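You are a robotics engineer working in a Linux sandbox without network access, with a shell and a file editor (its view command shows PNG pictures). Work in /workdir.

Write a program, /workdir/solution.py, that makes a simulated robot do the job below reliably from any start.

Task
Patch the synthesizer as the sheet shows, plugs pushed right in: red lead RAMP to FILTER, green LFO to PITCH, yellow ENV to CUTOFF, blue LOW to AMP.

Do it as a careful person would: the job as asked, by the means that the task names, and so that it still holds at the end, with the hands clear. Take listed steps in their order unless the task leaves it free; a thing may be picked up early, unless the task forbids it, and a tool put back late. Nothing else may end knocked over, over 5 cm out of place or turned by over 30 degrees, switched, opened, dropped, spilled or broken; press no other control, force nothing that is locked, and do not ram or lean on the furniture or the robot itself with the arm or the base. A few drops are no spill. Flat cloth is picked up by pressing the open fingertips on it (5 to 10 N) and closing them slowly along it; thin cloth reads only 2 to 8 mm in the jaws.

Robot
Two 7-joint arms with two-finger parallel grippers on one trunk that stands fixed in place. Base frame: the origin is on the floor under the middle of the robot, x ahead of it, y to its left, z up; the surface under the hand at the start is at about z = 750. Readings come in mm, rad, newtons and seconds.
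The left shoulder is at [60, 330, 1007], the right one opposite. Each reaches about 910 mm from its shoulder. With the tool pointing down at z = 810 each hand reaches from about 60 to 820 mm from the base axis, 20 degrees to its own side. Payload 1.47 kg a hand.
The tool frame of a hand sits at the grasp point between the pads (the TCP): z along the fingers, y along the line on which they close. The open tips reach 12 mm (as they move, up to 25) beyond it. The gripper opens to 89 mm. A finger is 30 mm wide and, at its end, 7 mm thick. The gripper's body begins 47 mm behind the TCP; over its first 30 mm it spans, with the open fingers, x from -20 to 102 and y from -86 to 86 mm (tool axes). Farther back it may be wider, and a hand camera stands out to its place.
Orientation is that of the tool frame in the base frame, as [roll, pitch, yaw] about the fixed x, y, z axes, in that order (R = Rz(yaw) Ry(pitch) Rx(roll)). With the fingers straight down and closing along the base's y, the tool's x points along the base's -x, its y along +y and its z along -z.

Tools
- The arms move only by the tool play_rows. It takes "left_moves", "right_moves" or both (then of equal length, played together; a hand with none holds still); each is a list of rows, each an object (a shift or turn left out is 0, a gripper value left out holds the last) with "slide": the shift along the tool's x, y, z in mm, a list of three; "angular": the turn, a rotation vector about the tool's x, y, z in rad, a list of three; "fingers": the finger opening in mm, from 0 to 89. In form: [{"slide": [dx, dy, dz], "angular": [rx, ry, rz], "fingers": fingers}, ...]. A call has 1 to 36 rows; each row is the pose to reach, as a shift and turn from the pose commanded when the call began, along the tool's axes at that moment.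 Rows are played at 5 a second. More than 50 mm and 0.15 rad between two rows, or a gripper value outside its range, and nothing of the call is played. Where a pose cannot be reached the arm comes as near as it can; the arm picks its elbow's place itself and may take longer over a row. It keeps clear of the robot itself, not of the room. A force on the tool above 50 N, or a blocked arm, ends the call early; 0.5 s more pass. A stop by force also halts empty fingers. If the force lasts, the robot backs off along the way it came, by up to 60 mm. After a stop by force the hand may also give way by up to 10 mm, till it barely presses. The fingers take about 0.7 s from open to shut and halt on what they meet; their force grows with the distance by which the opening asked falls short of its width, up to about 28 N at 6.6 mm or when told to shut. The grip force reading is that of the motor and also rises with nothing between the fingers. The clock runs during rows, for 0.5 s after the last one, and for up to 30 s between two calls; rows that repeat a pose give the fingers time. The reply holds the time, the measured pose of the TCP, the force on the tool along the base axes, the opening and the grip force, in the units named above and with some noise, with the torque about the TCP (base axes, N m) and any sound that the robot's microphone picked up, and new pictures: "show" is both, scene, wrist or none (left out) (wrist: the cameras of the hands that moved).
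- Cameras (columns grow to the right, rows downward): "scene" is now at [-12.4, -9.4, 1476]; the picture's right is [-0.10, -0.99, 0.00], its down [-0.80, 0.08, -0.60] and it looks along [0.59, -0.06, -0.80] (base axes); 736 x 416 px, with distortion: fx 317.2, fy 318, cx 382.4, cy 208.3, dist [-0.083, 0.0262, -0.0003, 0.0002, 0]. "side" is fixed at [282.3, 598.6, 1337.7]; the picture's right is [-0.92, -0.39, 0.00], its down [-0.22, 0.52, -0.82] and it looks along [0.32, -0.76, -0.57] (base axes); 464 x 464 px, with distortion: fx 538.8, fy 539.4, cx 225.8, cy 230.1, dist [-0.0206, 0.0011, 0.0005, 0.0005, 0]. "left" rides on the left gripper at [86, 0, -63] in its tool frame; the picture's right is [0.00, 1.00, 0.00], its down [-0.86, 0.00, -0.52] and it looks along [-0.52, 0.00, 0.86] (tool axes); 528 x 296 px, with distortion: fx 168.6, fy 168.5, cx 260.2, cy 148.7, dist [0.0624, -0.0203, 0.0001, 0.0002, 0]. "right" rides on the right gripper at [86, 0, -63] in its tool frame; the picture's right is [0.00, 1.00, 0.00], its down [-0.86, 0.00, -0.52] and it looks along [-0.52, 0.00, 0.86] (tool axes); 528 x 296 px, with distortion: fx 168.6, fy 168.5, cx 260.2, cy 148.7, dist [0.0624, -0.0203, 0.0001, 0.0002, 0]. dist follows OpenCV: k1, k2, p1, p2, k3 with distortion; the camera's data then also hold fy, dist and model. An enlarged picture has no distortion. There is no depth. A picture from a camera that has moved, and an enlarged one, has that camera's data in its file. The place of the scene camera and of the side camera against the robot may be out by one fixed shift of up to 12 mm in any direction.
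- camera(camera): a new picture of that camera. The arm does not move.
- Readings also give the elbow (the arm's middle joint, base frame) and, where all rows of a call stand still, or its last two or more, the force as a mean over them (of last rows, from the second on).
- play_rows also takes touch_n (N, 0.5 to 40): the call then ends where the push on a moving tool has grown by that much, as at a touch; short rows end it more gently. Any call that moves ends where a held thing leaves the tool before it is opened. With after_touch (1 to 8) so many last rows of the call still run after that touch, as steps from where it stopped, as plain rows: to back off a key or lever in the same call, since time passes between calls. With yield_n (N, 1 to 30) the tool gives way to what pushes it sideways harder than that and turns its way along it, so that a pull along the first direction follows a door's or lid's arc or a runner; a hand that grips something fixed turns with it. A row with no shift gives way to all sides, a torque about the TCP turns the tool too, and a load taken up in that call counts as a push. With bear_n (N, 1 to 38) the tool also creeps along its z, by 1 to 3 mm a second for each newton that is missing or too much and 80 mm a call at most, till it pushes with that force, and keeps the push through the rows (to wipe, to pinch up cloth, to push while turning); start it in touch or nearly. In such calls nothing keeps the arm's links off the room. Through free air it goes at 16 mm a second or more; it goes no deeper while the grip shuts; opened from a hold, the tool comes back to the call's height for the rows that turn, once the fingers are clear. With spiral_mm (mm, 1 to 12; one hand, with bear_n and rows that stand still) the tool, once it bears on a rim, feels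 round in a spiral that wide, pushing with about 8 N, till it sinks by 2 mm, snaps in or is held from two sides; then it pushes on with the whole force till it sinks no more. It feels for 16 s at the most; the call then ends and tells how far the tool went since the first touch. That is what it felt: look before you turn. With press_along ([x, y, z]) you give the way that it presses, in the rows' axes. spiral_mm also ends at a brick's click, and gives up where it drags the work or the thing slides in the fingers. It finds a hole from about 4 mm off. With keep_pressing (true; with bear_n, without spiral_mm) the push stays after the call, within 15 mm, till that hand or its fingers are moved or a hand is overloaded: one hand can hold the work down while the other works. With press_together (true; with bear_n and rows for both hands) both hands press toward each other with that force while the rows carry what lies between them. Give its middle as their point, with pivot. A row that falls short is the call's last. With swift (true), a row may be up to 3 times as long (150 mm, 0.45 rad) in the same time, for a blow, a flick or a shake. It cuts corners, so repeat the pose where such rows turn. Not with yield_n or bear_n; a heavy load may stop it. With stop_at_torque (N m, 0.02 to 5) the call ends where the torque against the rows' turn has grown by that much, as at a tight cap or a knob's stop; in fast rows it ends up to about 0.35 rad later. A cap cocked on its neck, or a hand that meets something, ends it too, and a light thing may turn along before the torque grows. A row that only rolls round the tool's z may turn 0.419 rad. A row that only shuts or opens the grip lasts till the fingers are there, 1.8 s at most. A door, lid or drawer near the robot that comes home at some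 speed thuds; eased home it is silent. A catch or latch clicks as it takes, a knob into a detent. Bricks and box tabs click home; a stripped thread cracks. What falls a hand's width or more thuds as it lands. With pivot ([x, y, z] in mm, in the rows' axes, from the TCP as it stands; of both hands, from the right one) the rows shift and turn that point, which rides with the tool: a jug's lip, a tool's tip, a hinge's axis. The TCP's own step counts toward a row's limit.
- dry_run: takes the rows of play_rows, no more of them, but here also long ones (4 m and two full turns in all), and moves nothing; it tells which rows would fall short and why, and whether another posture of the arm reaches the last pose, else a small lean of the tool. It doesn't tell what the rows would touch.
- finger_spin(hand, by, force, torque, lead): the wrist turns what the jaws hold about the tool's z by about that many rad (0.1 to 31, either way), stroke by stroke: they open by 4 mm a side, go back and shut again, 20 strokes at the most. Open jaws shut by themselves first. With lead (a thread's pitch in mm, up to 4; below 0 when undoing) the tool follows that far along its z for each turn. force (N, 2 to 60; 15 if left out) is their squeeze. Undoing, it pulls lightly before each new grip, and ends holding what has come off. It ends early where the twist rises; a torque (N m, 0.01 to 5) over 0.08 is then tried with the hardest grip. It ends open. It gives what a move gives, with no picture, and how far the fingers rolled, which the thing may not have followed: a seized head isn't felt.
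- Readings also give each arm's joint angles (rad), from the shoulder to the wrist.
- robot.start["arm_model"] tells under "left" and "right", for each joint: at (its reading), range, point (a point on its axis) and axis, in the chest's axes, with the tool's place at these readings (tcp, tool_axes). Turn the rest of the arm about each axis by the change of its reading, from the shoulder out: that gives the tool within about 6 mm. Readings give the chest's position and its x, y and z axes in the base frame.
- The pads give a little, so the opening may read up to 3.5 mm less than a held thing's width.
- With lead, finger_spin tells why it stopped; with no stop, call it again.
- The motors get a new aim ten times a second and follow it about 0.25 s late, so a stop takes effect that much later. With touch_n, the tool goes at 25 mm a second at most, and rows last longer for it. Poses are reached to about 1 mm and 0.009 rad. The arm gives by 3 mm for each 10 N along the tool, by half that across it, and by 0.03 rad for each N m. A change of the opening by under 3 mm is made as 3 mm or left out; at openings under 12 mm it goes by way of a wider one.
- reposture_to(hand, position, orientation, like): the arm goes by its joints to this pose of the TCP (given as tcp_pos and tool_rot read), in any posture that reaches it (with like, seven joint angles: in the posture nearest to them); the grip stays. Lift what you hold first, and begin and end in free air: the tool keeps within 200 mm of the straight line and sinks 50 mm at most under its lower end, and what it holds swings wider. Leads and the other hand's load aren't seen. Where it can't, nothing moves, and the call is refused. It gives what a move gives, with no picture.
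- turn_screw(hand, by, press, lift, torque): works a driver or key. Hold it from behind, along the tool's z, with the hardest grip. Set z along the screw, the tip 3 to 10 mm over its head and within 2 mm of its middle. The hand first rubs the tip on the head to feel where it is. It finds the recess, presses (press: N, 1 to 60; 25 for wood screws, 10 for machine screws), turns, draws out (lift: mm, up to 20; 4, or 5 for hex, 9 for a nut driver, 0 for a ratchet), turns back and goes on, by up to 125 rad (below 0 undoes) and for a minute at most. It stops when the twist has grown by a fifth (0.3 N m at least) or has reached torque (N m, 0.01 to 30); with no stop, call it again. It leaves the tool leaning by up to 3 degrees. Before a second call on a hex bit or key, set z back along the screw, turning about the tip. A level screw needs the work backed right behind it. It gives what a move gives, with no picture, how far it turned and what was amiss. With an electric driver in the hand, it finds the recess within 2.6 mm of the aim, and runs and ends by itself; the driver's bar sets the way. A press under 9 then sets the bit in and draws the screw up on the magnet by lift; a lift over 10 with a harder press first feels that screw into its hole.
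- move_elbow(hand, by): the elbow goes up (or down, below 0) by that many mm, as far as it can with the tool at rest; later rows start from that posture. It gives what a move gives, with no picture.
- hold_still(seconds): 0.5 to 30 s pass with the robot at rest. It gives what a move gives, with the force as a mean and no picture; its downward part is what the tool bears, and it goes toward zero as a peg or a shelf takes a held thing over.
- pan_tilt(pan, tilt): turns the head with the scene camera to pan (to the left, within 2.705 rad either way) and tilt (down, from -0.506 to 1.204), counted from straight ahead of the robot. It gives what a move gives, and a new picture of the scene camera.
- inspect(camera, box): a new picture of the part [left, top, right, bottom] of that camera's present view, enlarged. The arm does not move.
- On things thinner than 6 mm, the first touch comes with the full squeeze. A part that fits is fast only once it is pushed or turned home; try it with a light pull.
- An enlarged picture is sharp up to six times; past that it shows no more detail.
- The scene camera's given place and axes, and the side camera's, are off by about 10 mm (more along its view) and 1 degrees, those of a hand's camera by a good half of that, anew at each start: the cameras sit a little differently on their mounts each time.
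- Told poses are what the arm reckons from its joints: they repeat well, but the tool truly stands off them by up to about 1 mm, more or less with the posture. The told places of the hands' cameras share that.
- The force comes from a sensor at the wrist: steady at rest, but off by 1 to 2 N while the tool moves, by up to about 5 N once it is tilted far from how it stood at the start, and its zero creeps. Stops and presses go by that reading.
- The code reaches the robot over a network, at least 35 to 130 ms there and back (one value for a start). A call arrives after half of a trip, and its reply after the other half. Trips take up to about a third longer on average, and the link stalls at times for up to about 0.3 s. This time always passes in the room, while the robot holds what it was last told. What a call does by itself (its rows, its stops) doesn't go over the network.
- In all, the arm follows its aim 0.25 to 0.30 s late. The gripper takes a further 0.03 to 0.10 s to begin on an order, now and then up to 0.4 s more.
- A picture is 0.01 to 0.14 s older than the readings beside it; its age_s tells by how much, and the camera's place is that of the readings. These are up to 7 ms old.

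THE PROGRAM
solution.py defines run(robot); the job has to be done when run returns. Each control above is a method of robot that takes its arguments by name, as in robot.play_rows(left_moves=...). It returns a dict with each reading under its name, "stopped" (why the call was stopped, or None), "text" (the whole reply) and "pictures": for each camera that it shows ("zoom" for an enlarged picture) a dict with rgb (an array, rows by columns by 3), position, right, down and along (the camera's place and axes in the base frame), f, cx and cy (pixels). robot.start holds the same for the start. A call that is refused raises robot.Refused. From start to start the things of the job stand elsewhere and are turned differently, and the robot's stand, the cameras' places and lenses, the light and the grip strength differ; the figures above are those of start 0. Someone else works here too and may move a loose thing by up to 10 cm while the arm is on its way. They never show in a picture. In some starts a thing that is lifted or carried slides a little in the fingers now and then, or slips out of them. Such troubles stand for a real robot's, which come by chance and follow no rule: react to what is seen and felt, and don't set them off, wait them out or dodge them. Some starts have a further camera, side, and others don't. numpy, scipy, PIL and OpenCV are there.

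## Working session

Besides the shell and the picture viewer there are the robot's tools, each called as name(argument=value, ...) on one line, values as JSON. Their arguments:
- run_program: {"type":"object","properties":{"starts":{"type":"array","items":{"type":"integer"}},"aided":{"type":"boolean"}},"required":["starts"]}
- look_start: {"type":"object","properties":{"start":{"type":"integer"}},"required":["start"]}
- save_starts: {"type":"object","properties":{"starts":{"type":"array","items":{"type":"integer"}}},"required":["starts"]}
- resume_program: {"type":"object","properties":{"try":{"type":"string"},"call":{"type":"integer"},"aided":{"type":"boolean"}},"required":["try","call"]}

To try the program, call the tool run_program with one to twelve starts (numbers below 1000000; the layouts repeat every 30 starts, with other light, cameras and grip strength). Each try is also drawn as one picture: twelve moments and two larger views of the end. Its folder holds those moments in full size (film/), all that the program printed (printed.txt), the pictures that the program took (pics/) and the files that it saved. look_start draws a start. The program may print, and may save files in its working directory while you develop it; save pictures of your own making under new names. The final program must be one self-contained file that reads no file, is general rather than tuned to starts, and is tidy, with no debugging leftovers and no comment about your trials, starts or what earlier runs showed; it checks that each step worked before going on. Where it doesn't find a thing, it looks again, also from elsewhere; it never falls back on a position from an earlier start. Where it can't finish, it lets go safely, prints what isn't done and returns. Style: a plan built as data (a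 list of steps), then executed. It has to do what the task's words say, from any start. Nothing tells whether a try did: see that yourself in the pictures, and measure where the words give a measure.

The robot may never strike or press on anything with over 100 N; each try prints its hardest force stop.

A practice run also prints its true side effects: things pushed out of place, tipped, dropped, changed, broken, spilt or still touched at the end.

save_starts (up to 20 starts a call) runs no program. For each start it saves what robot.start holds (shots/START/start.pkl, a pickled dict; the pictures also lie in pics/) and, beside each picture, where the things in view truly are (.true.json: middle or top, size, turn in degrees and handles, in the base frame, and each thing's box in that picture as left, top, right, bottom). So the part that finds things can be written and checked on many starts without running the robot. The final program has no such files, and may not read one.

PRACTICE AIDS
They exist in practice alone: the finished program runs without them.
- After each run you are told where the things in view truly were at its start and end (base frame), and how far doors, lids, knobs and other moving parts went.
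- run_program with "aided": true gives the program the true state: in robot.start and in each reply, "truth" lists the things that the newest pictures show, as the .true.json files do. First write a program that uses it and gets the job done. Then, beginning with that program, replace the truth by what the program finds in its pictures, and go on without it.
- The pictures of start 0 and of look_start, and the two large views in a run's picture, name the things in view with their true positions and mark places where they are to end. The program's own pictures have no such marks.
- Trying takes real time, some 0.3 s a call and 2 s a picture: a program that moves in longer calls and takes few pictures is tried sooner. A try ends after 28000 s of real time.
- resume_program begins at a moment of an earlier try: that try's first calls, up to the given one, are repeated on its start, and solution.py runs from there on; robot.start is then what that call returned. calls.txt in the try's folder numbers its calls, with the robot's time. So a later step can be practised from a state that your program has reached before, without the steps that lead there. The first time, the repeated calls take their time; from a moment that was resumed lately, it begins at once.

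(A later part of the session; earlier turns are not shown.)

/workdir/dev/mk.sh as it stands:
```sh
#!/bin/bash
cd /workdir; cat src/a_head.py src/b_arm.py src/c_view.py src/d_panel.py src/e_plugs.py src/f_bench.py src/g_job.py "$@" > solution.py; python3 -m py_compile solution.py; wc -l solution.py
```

run_program(starts=[283,271,293,300,290,279,287,299,272,285,294,296], aided=true)

```text
start 283: the program ran to its end; ended at 901 s after 410 calls; force stops 0; side effects: none; picture: runs/041_start283/film.png
truly, at the start (base frame, mm): red patch lead middle [699.0, 147.0, 753.0]; red plug middle [591.0, 222.0, 757.0], turned 65.0 degrees; red plug middle [573.0, 184.0, 757.0], turned 65.0 degrees; green patch lead middle [539.0, 77.0, 762.0]; green plug middle [425.0, 126.0, 757.0], turned 72.0 degrees; green plug middle [411.0, 84.0, 757.0], turned 72.0 degrees; yellow patch lead middle [701.0, -260.0, 753.0]; yellow plug middle [587.0, -247.0, 757.0], turned 102.0 degrees; yellow plug middle [595.0, -288.0, 757.0], turned 102.0 degrees; blue patch lead middle [621.0, -320.0, 753.0]; blue plug middle [492.0, -317.0, 757.0], turned 126.0 degrees; blue plug middle [517.0, -351.0, 757.0], turned 126.0 degrees; synthesizer level knob middle [563.0, -163.0, 814.0], turned to 135.0 degrees (shut 0.0, open 270.0); synthesizer decay knob middle [560.0, -107.0, 814.0], turned to 135.0 degrees (shut 0.0, open 270.0); synthesizer tune knob middle [555.0, 5.0, 814.0], turned to 135.0 degrees (shut 0.0, open 270.0); patch synthesizer middle [503.0, -82.0, 779.0], turned -87.0 degrees
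truly, at the end (base frame, mm): red patch lead middle [512.0, -67.0, 873.0]; red plug middle [453.0, -39.0, 813.0], turned -6.0 degrees; red plug middle [499.0, 8.0, 813.0], turned 60.0 degrees; green patch lead middle [488.0, -83.0, 842.0]; green plug middle [451.0, 6.0, 813.0], turned -23.0 degrees; green plug middle [503.0, -82.0, 813.0], turned -38.0 degrees; yellow patch lead middle [513.0, -108.0, 871.0]; yellow plug middle [505.0, -126.0, 813.0], turned 58.0 degrees; yellow plug middle [457.0, -129.0, 813.0], turned -74.0 degrees; blue patch lead middle [467.0, -143.0, 859.0]; blue plug middle [507.0, -172.0, 813.0], turned 33.0 degrees; blue plug middle [459.0, -174.0, 813.0], turned -161.0 degrees; synthesizer level knob middle [563.0, -163.0, 814.0], turned to 135.0 degrees (shut 0.0, open 270.0)
truly, parts that move: synthesizer level knob turns from 0 (shut) to 270 (open) degrees: 135 at the start, 135 to 135 on the way, 135 at the end; synthesizer decay knob turns from 0 (shut) to 270 (open) degrees: 135 at the start, 135 to 135 on the way, 135 at the end; synthesizer tune knob turns from 0 (shut) to 270 (open) degrees: 135 at the start, 135 to 135 on the way, 135 at the end; synthesizer speed knob turns from 0 (shut) to 270 (open) degrees: 135 at the start, 135 to 135 on the way, 135 at the end
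push a yellow plug into CUTOFF: the yellow plug did not snap into CUTOFF
The synthesizer is patched.

start 271: the program ran to its end; ended at 772 s after 333 calls; force stops 0; side effects: none; picture: runs/041_start271/film.png
truly, at the start (base frame, mm): red patch lead middle [504.0, 188.0, 753.0]; red plug middle [387.0, 127.0, 757.0], turned 127.0 degrees; red plug middle [412.0, 93.0, 757.0], turned 127.0 degrees; green patch lead middle [766.0, 59.0, 753.0]; green plug middle [637.0, 86.0, 757.0], turned 87.0 degrees; green plug middle [635.0, 44.0, 757.0], turned 87.0 degrees; yellow patch lead middle [513.0, -323.0, 753.0]; yellow plug middle [399.0, -257.0, 757.0], turned 69.0 degrees; yellow plug middle [384.0, -296.0, 757.0], turned 69.0 degrees; blue patch lead middle [646.0, -471.0, 753.0]; blue plug middle [527.0, -416.0, 757.0], turned 74.0 degrees; blue plug middle [516.0, -456.0, 757.0], turned 74.0 degrees; synthesizer level knob middle [597.0, -222.0, 814.0], turned to 135.0 degrees (shut 0.0, open 270.0); synthesizer decay knob middle [596.0, -166.0, 814.0], turned to 135.0 degrees (shut 0.0, open 270.0); patch synthesizer middle [539.0, -139.0, 779.0], turned -88.0 degrees; synthesizer speed knob middle [594.0, -110.0, 814.0], turned to 135.0 degrees (shut 0.0, open 270.0)
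truly, at the end (base frame, mm): red patch lead middle [560.0, -116.0, 890.0]; red plug middle [536.0, -50.0, 813.0], turned -94.0 degrees; red plug middle [490.0, -96.0, 813.0], turned -1.0 degrees; green patch lead middle [502.0, -117.0, 933.0]; green plug middle [539.0, -139.0, 813.0], turned 13.0 degrees; green plug middle [488.0, -51.0, 813.0], turned -9.0 degrees; yellow patch lead middle [511.0, -117.0, 890.0]; yellow plug middle [540.0, -184.0, 813.0], turned 142.0 degrees; yellow plug middle [492.0, -186.0, 813.0], turned -165.0 degrees; blue patch lead middle [543.0, -174.0, 901.0]; blue plug middle [494.0, -231.0, 813.0], turned -163.0 degrees; blue plug middle [542.0, -229.0, 813.0], turned -69.0 degrees; synthesizer level knob middle [597.0, -222.0, 814.0], turned to 135.0 degrees (shut 0.0, open 270.0); synthesizer decay knob middle [596.0, -166.0, 814.0], turned to 135.0 degrees (shut 0.0, open 270.0)
truly, parts that move: synthesizer level knob turns from 0 (shut) to 270 (open) degrees: 135 at the start, 135 to 135 on the way, 135 at the end; synthesizer decay knob turns from 0 (shut) to 270 (open) degrees: 135 at the start, 135 to 135 on the way, 135 at the end; synthesizer speed knob turns from 0 (shut) to 270 (open) degrees: 135 at the start, 135 to 135 on the way, 135 at the end; synthesizer tune knob turns from 0 (shut) to 270 (open) degrees: 135 at the start, 135 to 135 on the way, 135 at the end
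The synthesizer is patched.

start 293: the program ran to its end; ended at 788 s after 342 calls; force stops 0; side effects: none; picture: runs/041_start293/film.png
truly, at the start (base frame, mm): red patch lead middle [786.0, 112.0, 753.0]; red plug middle [667.0, 168.0, 757.0], turned 74.0 degrees; red plug middle [656.0, 128.0, 757.0], turned 74.0 degrees; green patch lead middle [589.0, 16.0, 753.0]; green plug middle [471.0, 52.0, 757.0], turned 69.0 degrees; green plug middle [456.0, 13.0, 757.0], turned 69.0 degrees; yellow patch lead middle [579.0, -246.0, 753.0]; yellow plug middle [450.0, -220.0, 758.0], turned 87.0 degrees; yellow plug middle [448.0, -261.0, 757.0], turned 87.0 degrees; blue patch lead middle [750.0, -390.0, 753.0]; blue plug middle [647.0, -422.0, 757.0], turned 103.0 degrees; blue plug middle [657.0, -462.0, 757.0], turned 103.0 degrees; synthesizer level knob middle [671.0, -221.0, 814.0], turned to 135.0 degrees (shut 0.0, open 270.0); patch synthesizer middle [618.0, -135.0, 779.0], turned -92.0 degrees; synthesizer decay knob middle [673.0, -165.0, 814.0], turned to 135.0 degrees (shut 0.0, open 270.0); synthesizer speed knob middle [675.0, -109.0, 814.0], turned to 135.0 degrees (shut 0.0, open 270.0)
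truly, at the end (base frame, mm): red patch lead middle [637.0, -118.0, 849.0]; red plug middle [570.0, -87.0, 813.0], turned 8.0 degrees; red plug middle [620.0, -44.0, 813.0], turned 55.0 degrees; green patch lead middle [656.0, -89.0, 901.0]; green plug middle [617.0, -134.0, 813.0], turned -36.0 degrees; green plug middle [572.0, -42.0, 813.0], turned 5.0 degrees; yellow patch lead middle [634.0, -123.0, 865.0]; yellow plug middle [567.0, -177.0, 813.0], turned -178.0 degrees; yellow plug middle [615.0, -178.0, 813.0], turned -123.0 degrees; blue patch lead middle [611.0, -198.0, 907.0]; blue plug middle [566.0, -222.0, 813.0], turned 178.0 degrees; blue plug middle [614.0, -223.0, 813.0], turned -106.0 degrees
truly, parts that move: synthesizer level knob turns from 0 (shut) to 270 (open) degrees: 135 at the start, 135 to 135 on the way, 135 at the end; synthesizer decay knob turns from 0 (shut) to 270 (open) degrees: 135 at the start, 135 to 135 on the way, 135 at the end; synthesizer speed knob turns from 0 (shut) to 270 (open) degrees: 135 at the start, 135 to 135 on the way, 135 at the end; synthesizer tune knob turns from 0 (shut) to 270 (open) degrees: 135 at the start, 135 to 135 on the way, 135 at the end
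The synthesizer is patched.

start 300: the program ran to its end; ended at 745 s after 335 calls; force stops 0; side effects: none; picture: runs/041_start300/film.png
truly, at the start (base frame, mm): red patch lead middle [630.0, 198.0, 753.0]; red plug middle [500.0, 211.0, 757.0], turned 94.0 degrees; red plug middle [502.0, 170.0, 757.0], turned 94.0 degrees; green patch lead middle [491.0, 71.0, 753.0]; green plug middle [379.0, 50.0, 757.0], turned 89.0 degrees; green plug middle [378.0, 8.0, 757.0], turned 89.0 degrees; yellow patch lead middle [658.0, -267.0, 753.0]; yellow plug middle [530.0, -249.0, 757.0], turned 90.0 degrees; yellow plug middle [530.0, -291.0, 757.0], turned 90.0 degrees; blue patch lead middle [694.0, -401.0, 753.0]; blue plug middle [571.0, -355.0, 757.0], turned 78.0 degrees; blue plug middle [562.0, -396.0, 757.0], turned 79.0 degrees; synthesizer tune knob middle [580.0, -8.0, 814.0], turned to 135.0 degrees (shut 0.0, open 270.0); synthesizer level knob middle [581.0, -176.0, 814.0], turned to 135.0 degrees (shut 0.0, open 270.0); synthesizer speed knob middle [581.0, -64.0, 814.0], turned to 135.0 degrees (shut 0.0, open 270.0); synthesizer decay knob middle [581.0, -120.0, 814.0], turned to 135.0 degrees (shut 0.0, open 270.0)
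truly, at the end (base frame, mm): red patch lead middle [549.0, -69.0, 889.0]; red plug middle [524.0, -2.0, 813.0], turned -46.0 degrees; red plug middle [477.0, -47.0, 813.0], turned -3.0 degrees; green patch lead middle [540.0, -32.0, 901.0]; green plug middle [476.0, -2.0, 813.0], turned -10.0 degrees; green plug middle [525.0, -92.0, 813.0], turned 160.0 degrees; yellow patch lead middle [487.0, -74.0, 890.0]; yellow plug middle [525.0, -137.0, 813.0], turned 124.0 degrees; yellow plug middle [477.0, -137.0, 813.0], turned -168.0 degrees; blue patch lead middle [490.0, -117.0, 896.0]; blue plug middle [525.0, -182.0, 813.0], turned 137.0 degrees; blue plug middle [477.0, -182.0, 813.0], turned -158.0 degrees; synthesizer level knob middle [581.0, -176.0, 814.0], turned to 135.0 degrees (shut 0.0, open 270.0)
truly, parts that move: synthesizer tune knob turns from 0 (shut) to 270 (open) degrees: 135 at the start, 135 to 135 on the way, 135 at the end; synthesizer level knob turns from 0 (shut) to 270 (open) degrees: 135 at the start, 135 to 135 on the way, 135 at the end; synthesizer speed knob turns from 0 (shut) to 270 (open) degrees: 135 at the start, 135 to 135 on the way, 135 at the end; synthesizer decay knob turns from 0 (shut) to 270 (open) degrees: 135 at the start, 135 to 135 on the way, 135 at the end
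The synthesizer is patched.

start 290: the program ran to its end; ended at 711 s after 326 calls; force stops 0; side effects: none; picture: runs/041_start290/film.png
truly, at the start (base frame, mm): red patch lead middle [707.0, 194.0, 753.0]; red plug middle [605.0, 278.0, 757.0], turned 60.0 degrees; red plug middle [584.0, 242.0, 757.0], turned 60.0 degrees; green patch lead middle [596.0, 143.0, 753.0]; green plug middle [468.0, 173.0, 757.0], turned 86.0 degrees; green plug middle [465.0, 131.0, 757.0], turned 86.0 degrees; yellow patch lead middle [664.0, -216.0, 753.0]; yellow plug middle [536.0, -197.0, 757.0], turned 90.0 degrees; yellow plug middle [536.0, -239.0, 757.0], turned 90.0 degrees; blue patch lead middle [502.0, -273.0, 753.0]; blue plug middle [391.0, -204.0, 757.0], turned 67.0 degrees; blue plug middle [374.0, -242.0, 757.0], turned 67.0 degrees; synthesizer level knob middle [587.0, -126.0, 814.0], turned to 135.0 degrees (shut 0.0, open 270.0); synthesizer decay knob middle [587.0, -70.0, 814.0], turned to 135.0 degrees (shut 0.0, open 270.0); synthesizer tune knob middle [589.0, 42.0, 814.0], turned to 135.0 degrees (shut 0.0, open 270.0); patch synthesizer middle [532.0, -41.0, 779.0], turned -91.0 degrees
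truly, at the end (base frame, mm): red patch lead middle [566.0, -1.0, 888.0]; red plug middle [484.0, 4.0, 813.0], turned -5.0 degrees; red plug middle [533.0, 49.0, 813.0], turned 108.0 degrees; green patch lead middle [568.0, -12.0, 882.0]; green plug middle [485.0, 49.0, 813.0], turned -3.0 degrees; green plug middle [532.0, -41.0, 813.0], turned 165.0 degrees; yellow patch lead middle [502.0, -19.0, 889.0]; yellow plug middle [531.0, -86.0, 813.0], turned 116.0 degrees; yellow plug middle [483.0, -86.0, 813.0], turned -170.0 degrees; blue patch lead middle [511.0, -65.0, 893.0]; blue plug middle [531.0, -131.0, 812.0], turned 141.0 degrees; blue plug middle [483.0, -131.0, 813.0], turned -172.0 degrees
truly, parts that move: synthesizer level knob turns from 0 (shut) to 270 (open) degrees: 135 at the start, 135 to 135 on the way, 135 at the end; synthesizer decay knob turns from 0 (shut) to 270 (open) degrees: 135 at the start, 135 to 135 on the way, 135 at the end; synthesizer tune knob turns from 0 (shut) to 270 (open) degrees: 135 at the start, 135 to 135 on the way, 135 at the end; synthesizer speed knob turns from 0 (shut) to 270 (open) degrees: 135 at the start, 135 to 135 on the way, 135 at the end
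The synthesizer is patched.

start 279: the program ran to its end; ended at 821 s after 347 calls; force stops 0; side effects: none; picture: runs/041_start279/film.png
truly, at the start (base frame, mm): red patch lead middle [598.0, 424.0, 753.0]; red plug middle [471.0, 391.0, 757.0], turned 114.0 degrees; red plug middle [488.0, 352.0, 757.0], turned 114.0 degrees; green patch lead middle [593.0, 344.0, 753.0]; green plug middle [476.0, 285.0, 757.0], turned 126.0 degrees; green plug middle [501.0, 251.0, 757.0], turned 126.0 degrees; yellow patch lead middle [551.0, -27.0, 753.0]; yellow plug middle [422.0, -6.0, 757.0], turned 90.0 degrees; yellow plug middle [421.0, -48.0, 757.0], turned 90.0 degrees; blue patch lead middle [625.0, -139.0, 753.0]; blue plug middle [493.0, -136.0, 757.0], turned 98.0 degrees; blue plug middle [499.0, -178.0, 757.0], turned 98.0 degrees; synthesizer tune knob middle [656.0, 156.0, 814.0], turned to 135.0 degrees (shut 0.0, open 270.0); patch synthesizer middle [597.0, 75.0, 779.0], turned -93.0 degrees; synthesizer speed knob middle [654.0, 100.0, 814.0], turned to 135.0 degrees (shut 0.0, open 270.0); synthesizer decay knob middle [651.0, 44.0, 814.0], turned to 135.0 degrees (shut 0.0, open 270.0)
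truly, at the end (base frame, mm): red patch lead middle [639.0, 133.0, 888.0]; red plug middle [551.0, 123.0, 813.0], turned 3.0 degrees; red plug middle [601.0, 166.0, 813.0], turned 42.0 degrees; green patch lead middle [638.0, 123.0, 889.0]; green plug middle [553.0, 168.0, 813.0], turned 8.0 degrees; green plug middle [596.0, 76.0, 813.0], turned 151.0 degrees; yellow patch lead middle [592.0, 91.0, 898.0]; yellow plug middle [546.0, 33.0, 813.0], turned -170.0 degrees; yellow plug middle [594.0, 31.0, 813.0], turned -90.0 degrees; blue patch lead middle [566.0, 53.0, 895.0]; blue plug middle [592.0, -14.0, 812.0], turned 115.0 degrees; blue plug middle [544.0, -12.0, 813.0], turned -166.0 degrees
truly, parts that move: synthesizer tune knob turns from 0 (shut) to 270 (open) degrees: 135 at the start, 135 to 135 on the way, 135 at the end; synthesizer speed knob turns from 0 (shut) to 270 (open) degrees: 135 at the start, 135 to 135 on the way, 135 at the end; synthesizer decay knob turns from 0 (shut) to 270 (open) degrees: 135 at the start, 135 to 135 on the way, 135 at the end; synthesizer level knob turns from 0 (shut) to 270 (open) degrees: 135 at the start, 135 to 135 on the way, 135 at the end
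The synthesizer is patched.

start 287: the program ran to its end; ended at 806 s after 345 calls; force stops 0; side effects: none; picture: runs/041_start287/film.png
truly, at the start (base frame, mm): red patch lead middle [621.0, 180.0, 753.0]; red plug middle [490.0, 178.0, 757.0], turned 100.0 degrees; red plug middle [497.0, 137.0, 757.0], turned 100.0 degrees; green patch lead middle [649.0, 30.0, 753.0]; green plug middle [517.0, 39.0, 758.0], turned 96.0 degrees; green plug middle [522.0, -3.0, 758.0], turned 95.0 degrees; yellow patch lead middle [594.0, -134.0, 801.0]; yellow plug middle [492.0, -164.0, 757.0], turned 106.0 degrees; yellow plug middle [504.0, -205.0, 757.0], turned 106.0 degrees; blue patch lead middle [709.0, -273.0, 753.0]; blue plug middle [590.0, -329.0, 757.0], turned 125.0 degrees; blue plug middle [614.0, -364.0, 757.0], turned 125.0 degrees; patch synthesizer middle [684.0, -76.0, 779.0], turned -89.0 degrees; synthesizer level knob middle [741.0, -159.0, 814.0], turned to 135.0 degrees (shut 0.0, open 270.0); synthesizer decay knob middle [740.0, -103.0, 814.0], turned to 135.0 degrees (shut 0.0, open 270.0); synthesizer tune knob middle [738.0, 9.0, 814.0], turned to 135.0 degrees (shut 0.0, open 270.0)
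truly, at the end (base frame, mm): red patch lead middle [705.0, -59.0, 880.0]; red plug middle [635.0, -32.0, 813.0], turned 15.0 degrees; red plug middle [683.0, 14.0, 813.0], turned 162.0 degrees; green patch lead middle [703.0, -21.0, 909.0]; green plug middle [684.0, -76.0, 813.0], turned 35.0 degrees; green plug middle [635.0, 13.0, 813.0], turned 20.0 degrees; yellow patch lead middle [630.0, -66.0, 892.0]; yellow plug middle [685.0, -121.0, 813.0], turned 119.0 degrees; yellow plug middle [637.0, -122.0, 813.0], turned 112.0 degrees; blue patch lead middle [655.0, -101.0, 895.0]; blue plug middle [686.0, -166.0, 813.0], turned 115.0 degrees; blue plug middle [638.0, -167.0, 813.0], turned -172.0 degrees
truly, parts that move: synthesizer level knob turns from 0 (shut) to 270 (open) degrees: 135 at the start, 135 to 135 on the way, 135 at the end; synthesizer decay knob turns from 0 (shut) to 270 (open) degrees: 135 at the start, 135 to 135 on the way, 135 at the end; synthesizer tune knob turns from 0 (shut) to 270 (open) degrees: 135 at the start, 135 to 135 on the way, 135 at the end; synthesizer speed knob turns from 0 (shut) to 270 (open) degrees: 135 at the start, 135 to 135 on the way, 135 at the end
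The synthesizer is patched.

start 299: the program ran to its end; ended at 732 s after 328 calls; force stops 0; side effects: none; picture: runs/041_start299/film.png
truly, at the start (base frame, mm): red patch lead middle [672.0, 294.0, 753.0]; red plug middle [544.0, 262.0, 757.0], turned 114.0 degrees; red plug middle [561.0, 223.0, 757.0], turned 114.0 degrees; green patch lead middle [619.0, 119.0, 753.0]; green plug middle [494.0, 124.0, 757.0], turned 85.0 degrees; green plug middle [490.0, 83.0, 757.0], turned 85.0 degrees; yellow patch lead middle [672.0, -194.0, 753.0]; yellow plug middle [539.0, -186.0, 757.0], turned 106.0 degrees; yellow plug middle [550.0, -227.0, 757.0], turned 106.0 degrees; blue patch lead middle [753.0, -332.0, 753.0]; blue plug middle [623.0, -312.0, 757.0], turned 91.0 degrees; blue plug middle [623.0, -354.0, 757.0], turned 91.0 degrees; synthesizer level knob middle [737.0, -125.0, 814.0], turned to 135.0 degrees (shut 0.0, open 270.0); patch synthesizer middle [687.0, -37.0, 779.0], turned -94.0 degrees; synthesizer tune knob middle [749.0, 43.0, 814.0], turned to 135.0 degrees (shut 0.0, open 270.0); synthesizer decay knob middle [741.0, -69.0, 814.0], turned to 135.0 degrees (shut 0.0, open 270.0)
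truly, at the end (base frame, mm): red patch lead middle [707.0, -19.0, 894.0]; red plug middle [643.0, 11.0, 813.0], turned 14.0 degrees; red plug middle [694.0, 53.0, 813.0], turned 43.0 degrees; green patch lead middle [729.0, 25.0, 878.0]; green plug middle [646.0, 56.0, 813.0], turned 13.0 degrees; green plug middle [688.0, -37.0, 813.0], turned 162.0 degrees; yellow patch lead middle [683.0, -17.0, 890.0]; yellow plug middle [636.0, -78.0, 813.0], turned 173.0 degrees; yellow plug middle [684.0, -82.0, 813.0], turned -51.0 degrees; blue patch lead middle [659.0, -58.0, 892.0]; blue plug middle [681.0, -127.0, 813.0], turned 115.0 degrees; blue plug middle [633.0, -123.0, 813.0], turned -178.0 degrees
truly, parts that move: synthesizer level knob turns from 0 (shut) to 270 (open) degrees: 135 at the start, 135 to 135 on the way, 135 at the end; synthesizer tune knob turns from 0 (shut) to 270 (open) degrees: 135 at the start, 135 to 135 on the way, 135 at the end; synthesizer decay knob turns from 0 (shut) to 270 (open) degrees: 135 at the start, 135 to 135 on the way, 135 at the end; synthesizer speed knob turns from 0 (shut) to 270 (open) degrees: 135 at the start, 135 to 135 on the way, 135 at the end
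The synthesizer is patched.

start 272: the program ran to its end; ended at 782 s after 343 calls; force stops 0; side effects: none; picture: runs/041_start272/film.png
truly, at the start (base frame, mm): red patch lead middle [563.0, 264.0, 753.0]; red plug middle [431.0, 262.0, 757.0], turned 101.0 degrees; red plug middle [439.0, 220.0, 757.0], turned 101.0 degrees; green patch lead middle [769.0, 203.0, 753.0]; green plug middle [644.0, 242.0, 757.0], turned 82.0 degrees; green plug middle [638.0, 201.0, 757.0], turned 82.0 degrees; yellow patch lead middle [728.0, -166.0, 761.0]; yellow plug middle [598.0, -143.0, 757.0], turned 93.0 degrees; yellow plug middle [601.0, -187.0, 757.0], turned 94.0 degrees; blue patch lead middle [584.0, -158.0, 753.0]; blue plug middle [463.0, -208.0, 757.0], turned 122.0 degrees; blue plug middle [485.0, -244.0, 757.0], turned 122.0 degrees; synthesizer tune knob middle [666.0, 104.0, 814.0], turned to 135.0 degrees (shut 0.0, open 270.0); synthesizer speed knob middle [666.0, 48.0, 814.0], turned to 135.0 degrees (shut 0.0, open 270.0); patch synthesizer middle [609.0, 20.0, 779.0], turned -91.0 degrees; synthesizer level knob middle [664.0, -64.0, 814.0], turned to 135.0 degrees (shut 0.0, open 270.0)
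truly, at the end (base frame, mm): red patch lead middle [649.0, 79.0, 892.0]; red plug middle [562.0, 68.0, 813.0], turned 3.0 degrees; red plug middle [611.0, 112.0, 813.0], turned 52.0 degrees; green patch lead middle [648.0, 69.0, 893.0]; green plug middle [563.0, 113.0, 813.0], turned 15.0 degrees; green plug middle [609.0, 22.0, 813.0], turned 151.0 degrees; yellow patch lead middle [582.0, 45.0, 889.0]; yellow plug middle [608.0, -23.0, 813.0], turned 106.0 degrees; yellow plug middle [560.0, -22.0, 813.0], turned -168.0 degrees; blue patch lead middle [596.0, -2.0, 891.0]; blue plug middle [559.0, -67.0, 813.0], turned 179.0 degrees; blue plug middle [607.0, -68.0, 813.0], turned -107.0 degrees
truly, parts that move: synthesizer tune knob turns from 0 (shut) to 270 (open) degrees: 135 at the start, 135 to 135 on the way, 135 at the end; synthesizer speed knob turns from 0 (shut) to 270 (open) degrees: 135 at the start, 135 to 135 on the way, 135 at the end; synthesizer level knob turns from 0 (shut) to 270 (open) degrees: 135 at the start, 135 to 135 on the way, 135 at the end; synthesizer decay knob turns from 0 (shut) to 270 (open) degrees: 135 at the start, 135 to 135 on the way, 135 at the end
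The synthesizer is patched.

start 285: the program ran to its end; ended at 795 s after 331 calls; force stops 0; side effects: none; picture: runs/041_start285/film.png
truly, at the start (base frame, mm): red patch lead middle [765.0, 300.0, 753.0]; red plug middle [642.0, 252.0, 757.0], turned 120.0 degrees; red plug middle [664.0, 216.0, 757.0], turned 120.0 degrees; green patch lead middle [741.0, 117.0, 753.0]; green plug middle [610.0, 121.0, 757.0], turned 97.0 degrees; green plug middle [615.0, 80.0, 757.0], turned 97.0 degrees; yellow patch lead middle [636.0, -250.0, 753.0]; yellow plug middle [509.0, -216.0, 757.0], turned 84.0 degrees; yellow plug middle [505.0, -258.0, 757.0], turned 84.0 degrees; blue patch lead middle [795.0, -438.0, 753.0]; blue plug middle [694.0, -353.0, 757.0], turned 59.0 degrees; blue plug middle [672.0, -389.0, 757.0], turned 59.0 degrees; synthesizer level knob middle [728.0, -168.0, 814.0], turned to 135.0 degrees (shut 0.0, open 270.0); synthesizer tune knob middle [734.0, 0.0, 814.0], turned to 135.0 degrees (shut 0.0, open 270.0); patch synthesizer middle [675.0, -82.0, 779.0], turned -92.0 degrees; synthesizer decay knob middle [730.0, -112.0, 814.0], turned to 135.0 degrees (shut 0.0, open 270.0)
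truly, at the end (base frame, mm): red patch lead middle [701.0, -63.0, 884.0]; red plug middle [678.0, 8.0, 813.0], turned -50.0 degrees; red plug middle [629.0, -35.0, 813.0], turned 9.0 degrees; green patch lead middle [703.0, -29.0, 916.0]; green plug middle [630.0, 9.0, 813.0], turned 10.0 degrees; green plug middle [675.0, -82.0, 813.0], turned 152.0 degrees; yellow patch lead middle [710.0, -126.0, 849.0]; yellow plug middle [626.0, -125.0, 813.0], turned -173.0 degrees; yellow plug middle [674.0, -127.0, 813.0], turned -102.0 degrees; blue patch lead middle [649.0, -105.0, 892.0]; blue plug middle [672.0, -172.0, 813.0], turned 130.0 degrees; blue plug middle [624.0, -170.0, 813.0], turned -180.0 degrees
truly, parts that move: synthesizer level knob turns from 0 (shut) to 270 (open) degrees: 135 at the start, 135 to 135 on the way, 135 at the end; synthesizer tune knob turns from 0 (shut) to 270 (open) degrees: 135 at the start, 135 to 135 on the way, 135 at the end; synthesizer decay knob turns from 0 (shut) to 270 (open) degrees: 135 at the start, 135 to 135 on the way, 135 at the end; synthesizer speed knob turns from 0 (shut) to 270 (open) degrees: 135 at the start, 135 to 135 on the way, 135 at the end
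The synthesizer is patched.

start 294: the program ran to its end; ended at 908 s after 385 calls; force stops 0; side effects: none; picture: runs/041_start294/film.png
truly, at the start (base frame, mm): red patch lead middle [725.0, 110.0, 753.0]; red plug middle [604.0, 162.0, 757.0], turned 76.0 degrees; red plug middle [594.0, 121.0, 757.0], turned 76.0 degrees; green patch lead middle [527.0, -102.0, 753.0]; green plug middle [403.0, -58.0, 757.0], turned 79.0 degrees; green plug middle [395.0, -99.0, 757.0], turned 79.0 degrees; yellow patch lead middle [549.0, -256.0, 753.0]; yellow plug middle [420.0, -282.0, 757.0], turned 110.0 degrees; yellow plug middle [435.0, -321.0, 757.0], turned 110.0 degrees; blue patch lead middle [705.0, -398.0, 753.0]; blue plug middle [590.0, -372.0, 757.0], turned 86.0 degrees; blue plug middle [587.0, -413.0, 757.0], turned 86.0 degrees; synthesizer tune knob middle [642.0, -36.0, 814.0], turned to 135.0 degrees (shut 0.0, open 270.0); synthesizer level knob middle [646.0, -204.0, 814.0], turned to 135.0 degrees (shut 0.0, open 270.0); synthesizer decay knob middle [645.0, -148.0, 814.0], turned to 135.0 degrees (shut 0.0, open 270.0); patch synthesizer middle [588.0, -121.0, 779.0], turned -88.0 degrees
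truly, at the end (base frame, mm): red patch lead middle [536.0, -82.0, 838.0]; red plug middle [585.0, -33.0, 813.0], turned -79.0 degrees; red plug middle [538.0, -80.0, 813.0], turned -7.0 degrees; green patch lead middle [622.0, -68.0, 877.0]; green plug middle [588.0, -123.0, 813.0], turned 11.0 degrees; green plug middle [537.0, -35.0, 813.0], turned 7.0 degrees; yellow patch lead middle [557.0, -102.0, 892.0]; yellow plug middle [589.0, -168.0, 813.0], turned 112.0 degrees; yellow plug middle [541.0, -170.0, 813.0], turned -166.0 degrees; blue patch lead middle [529.0, -174.0, 895.0]; blue plug middle [543.0, -215.0, 813.0], turned -170.0 degrees; blue plug middle [591.0, -213.0, 813.0], turned -95.0 degrees
truly, parts that move: synthesizer tune knob turns from 0 (shut) to 270 (open) degrees: 135 at the start, 135 to 135 on the way, 135 at the end; synthesizer level knob turns from 0 (shut) to 270 (open) degrees: 135 at the start, 135 to 135 on the way, 135 at the end; synthesizer decay knob turns from 0 (shut) to 270 (open) degrees: 135 at the start, 135 to 135 on the way, 135 at the end; synthesizer speed knob turns from 0 (shut) to 270 (open) degrees: 135 at the start, 135 to 135 on the way, 135 at the end
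The synthesizer is patched.

start 296: the program ran to its end; ended at 759 s after 334 calls; force stops 0; side effects: none; picture: runs/041_start296/film.png
truly, at the start (base frame, mm): red patch lead middle [584.0, 290.0, 753.0]; red plug middle [453.0, 280.0, 757.0], turned 103.0 degrees; red plug middle [463.0, 240.0, 757.0], turned 103.0 degrees; green patch lead middle [724.0, 113.0, 753.0]; green plug middle [615.0, 184.0, 757.0], turned 63.0 degrees; green plug middle [596.0, 147.0, 757.0], turned 63.0 degrees; yellow patch lead middle [576.0, -236.0, 753.0]; yellow plug middle [452.0, -190.0, 757.0], turned 79.0 degrees; yellow plug middle [444.0, -231.0, 757.0], turned 79.0 degrees; blue patch lead middle [520.0, -339.0, 753.0]; blue plug middle [400.0, -285.0, 757.0], turned 75.0 degrees; blue plug middle [389.0, -325.0, 757.0], turned 75.0 degrees; synthesizer tune knob middle [586.0, 60.0, 814.0], turned to 135.0 degrees (shut 0.0, open 270.0); synthesizer level knob middle [584.0, -108.0, 814.0], turned to 135.0 degrees (shut 0.0, open 270.0); synthesizer speed knob middle [585.0, 4.0, 814.0], turned to 135.0 degrees (shut 0.0, open 270.0); patch synthesizer middle [529.0, -23.0, 779.0], turned -91.0 degrees
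truly, at the end (base frame, mm): red patch lead middle [563.0, 20.0, 890.0]; red plug middle [481.0, 22.0, 813.0], turned -1.0 degrees; red plug middle [530.0, 67.0, 813.0], turned 115.0 degrees; green patch lead middle [564.0, 8.0, 887.0]; green plug middle [482.0, 67.0, 813.0], turned -3.0 degrees; green plug middle [529.0, -23.0, 813.0], turned 160.0 degrees; yellow patch lead middle [505.0, 0.0, 890.0]; yellow plug middle [528.0, -68.0, 813.0], turned 130.0 degrees; yellow plug middle [480.0, -68.0, 813.0], turned -173.0 degrees; blue patch lead middle [518.0, -51.0, 896.0]; blue plug middle [480.0, -113.0, 813.0], turned -153.0 degrees; blue plug middle [528.0, -113.0, 813.0], turned -62.0 degrees
truly, parts that move: synthesizer tune knob turns from 0 (shut) to 270 (open) degrees: 135 at the start, 135 to 135 on the way, 135 at the end; synthesizer level knob turns from 0 (shut) to 270 (open) degrees: 135 at the start, 135 to 135 on the way, 135 at the end; synthesizer speed knob turns from 0 (shut) to 270 (open) degrees: 135 at the start, 135 to 135 on the way, 135 at the end; synthesizer decay knob turns from 0 (shut) to 270 (open) degrees: 135 at the start, 135 to 135 on the way, 135 at the end
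The synthesizer is patched.
```

```bash
cd /workdir; grep -E "BLIND|ABOVE|REFUSED" runs/041*/out.txt | head -60; dev/mk.sh; cp solution.py tmp/sol_042.py; wc solution.py; awk 'length>120' solution.py | head; python3 -m pyflakes solution.py 2>&1 | head
```

```text
runs/041_start271/out.txt:[179 413]   BLIND (array([ 539.2, -138.3,    1.9]), 16)
runs/041_start271/out.txt:[184 421]   ABOVE (array([ 538.1, -136.5,    1.9]), 17)
runs/041_start271/out.txt:[296 697]   BLIND (array([ 539.2, -138.5,    1.8]), 12)
runs/041_start271/out.txt:[301 705]   ABOVE (array([ 538.6, -136.5,    1.9]), 9)
runs/041_start272/out.txt:[176 387]   BLIND (array([609.9,  20.8,  -1. ]), 16)
runs/041_start272/out.txt:[181 394]   ABOVE (array([610. ,  22.1,  -0.7]), 16)
runs/041_start272/out.txt:[307 712]   BLIND (array([609.5,  22.5,  -1.4]), 14)
runs/041_start272/out.txt:[312 718]   ABOVE (array([609.6,  24. ,  -1. ]), 13)
runs/041_start279/out.txt:[178 404]   BLIND (array([596.7,  75.8,  -2.6]), 14)
runs/041_start279/out.txt:[183 412]   ABOVE (array([593.8,  75.1,  -2.6]), 16)
runs/041_start279/out.txt:[308 743]   BLIND (array([596. ,  76.3,  -2.9]), 9)
runs/041_start279/out.txt:[313 749]   ABOVE (array([593.1,  75.9,  -2.8]), 12)
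runs/041_start283/out.txt:[178 380]   BLIND (array([503. , -81.8,   2.5]), 16)
runs/041_start283/out.txt:[183 386]   ABOVE (array([500.9, -79.2,   2.2]), 16)
runs/041_start283/out.txt:[217 464] REFUSED reposture_to was refused: it found no way there; nothing moved
runs/041_start283/out.txt:[229 496]   BLIND (array([503. , -81.8,   2.5]), 16)
runs/041_start283/out.txt:[234 503]   ABOVE (array([501.5, -80.6,   2.7]), 16)
runs/041_start283/out.txt:[253 543]   BLIND (array([503.1, -81.8,   2.5]), 16)
runs/041_start283/out.txt:[258 550]   ABOVE (array([501.6, -80.5,   2.7]), 16)
runs/041_start283/out.txt:[280 604] REFUSED reposture_to was refused: it found no way there; nothing moved
runs/041_start283/out.txt:[370 803]   BLIND (array([503.1, -81.8,   2.5]), 13)
runs/041_start283/out.txt:[375 811]   ABOVE (array([501.1, -79.4,   2.2]), 13)
runs/041_start285/out.txt:[178 425]   BLIND (array([675. , -80.8,  -2.1]), 16)
runs/041_start285/out.txt:[183 432]   ABOVE (array([673.9, -79.4,  -2.1]), 16)
runs/041_start285/out.txt:[293 717]   BLIND (array([675. , -80.7,  -2.2]), 11)
runs/041_start285/out.txt:[298 726]   ABOVE (array([675.3, -80.3,  -2.2]), 11)
runs/041_start287/out.txt:[191 438]   BLIND (array([683.6, -75.1,   1.1]), 16)
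runs/041_start287/out.txt:[196 446]   ABOVE (array([683.2, -74.2,   1.1]), 16)
runs/041_start287/out.txt:[307 726]   BLIND (array([683.6, -75.1,   1.1]), 12)
runs/041_start287/out.txt:[312 736]   ABOVE (array([681.1, -74.7,   0.9]), 13)
runs/041_start290/out.txt:[176 383]   BLIND (array([531.2, -41. ,  -0.7]), 16)
runs/041_start290/out.txt:[181 389]   ABOVE (array([530. , -40.2,  -0.8]), 17)
runs/041_start290/out.txt:[290 637]   BLIND (array([531.2, -40.9,  -0.6]), 13)
runs/041_start290/out.txt:[295 644]   ABOVE (array([529.5, -40.9,  -0.7]), 12)
runs/041_start293/out.txt:[176 378]   BLIND (array([ 617.5, -135.4,   -2.3]), 16)
runs/041_start293/out.txt:[181 387]   ABOVE (array([ 618.2, -135.6,   -2.3]), 17)
runs/041_start293/out.txt:[305 712]   BLIND (array([ 616.3, -133.8,   -2.4]), 10)
runs/041_start293/out.txt:[310 718]   ABOVE (array([ 617.6, -133.9,   -2.3]), 13)
runs/041_start294/out.txt:[146 324] REFUSED reposture_to was refused: it found no way there; nothing moved
runs/041_start294/out.txt:[218 510]   BLIND (array([ 586.8, -123.9,    2.5]), 16)
runs/041_start294/out.txt:[223 519]   ABOVE (array([ 586.3, -124.4,    2.5]), 17)
runs/041_start294/out.txt:[347 831]   BLIND (array([ 586.7, -123.3,    2. ]), 11)
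runs/041_start294/out.txt:[352 839]   ABOVE (array([ 586.6, -123.8,    1.9]), 12)
runs/041_start296/out.txt:[178 390]   BLIND (array([528. , -22.9,  -1. ]), 17)
runs/041_start296/out.txt:[183 399]   ABOVE (array([526.3, -22.8,  -1.3]), 17)
runs/041_start296/out.txt:[293 665]   BLIND (array([528. , -22.9,  -0.9]), 13)
runs/041_start296/out.txt:[298 673]   ABOVE (array([526.2, -22.9,  -1.3]), 12)
runs/041_start296/out.txt:[312 698] REFUSED reposture_to was refused: it found no way there; nothing moved
runs/041_start299/out.txt:[174 379]   BLIND (array([686.8, -37.2,  -4.5]), 17)
runs/041_start299/out.txt:[179 388]   ABOVE (array([685.8, -36.5,  -4.6]), 16)
runs/041_start299/out.txt:[290 659]   BLIND (array([686.8, -37.2,  -4.5]), 13)
runs/041_start299/out.txt:[295 666]   ABOVE (array([685.5, -36.3,  -4.5]), 12)
runs/041_start300/out.txt:[160 354] REFUSED reposture_to was refused: it found no way there; nothing moved
runs/041_start300/out.txt:[179 397]   BLIND (array([524.2, -91.8,   0.6]), 16)
runs/041_start300/out.txt:[184 404]   ABOVE (array([523.8, -91.4,   0.4]), 16)
runs/041_start300/out.txt:[295 668]   BLIND (array([524.2, -91.8,   0.6]), 11)
runs/041_start300/out.txt:[300 674]   ABOVE (array([524.3, -91.3,   0.3]), 10)
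1825 solution.py
 1825 11355 91113 solution.py
python3.13: No module named pyflakes
```

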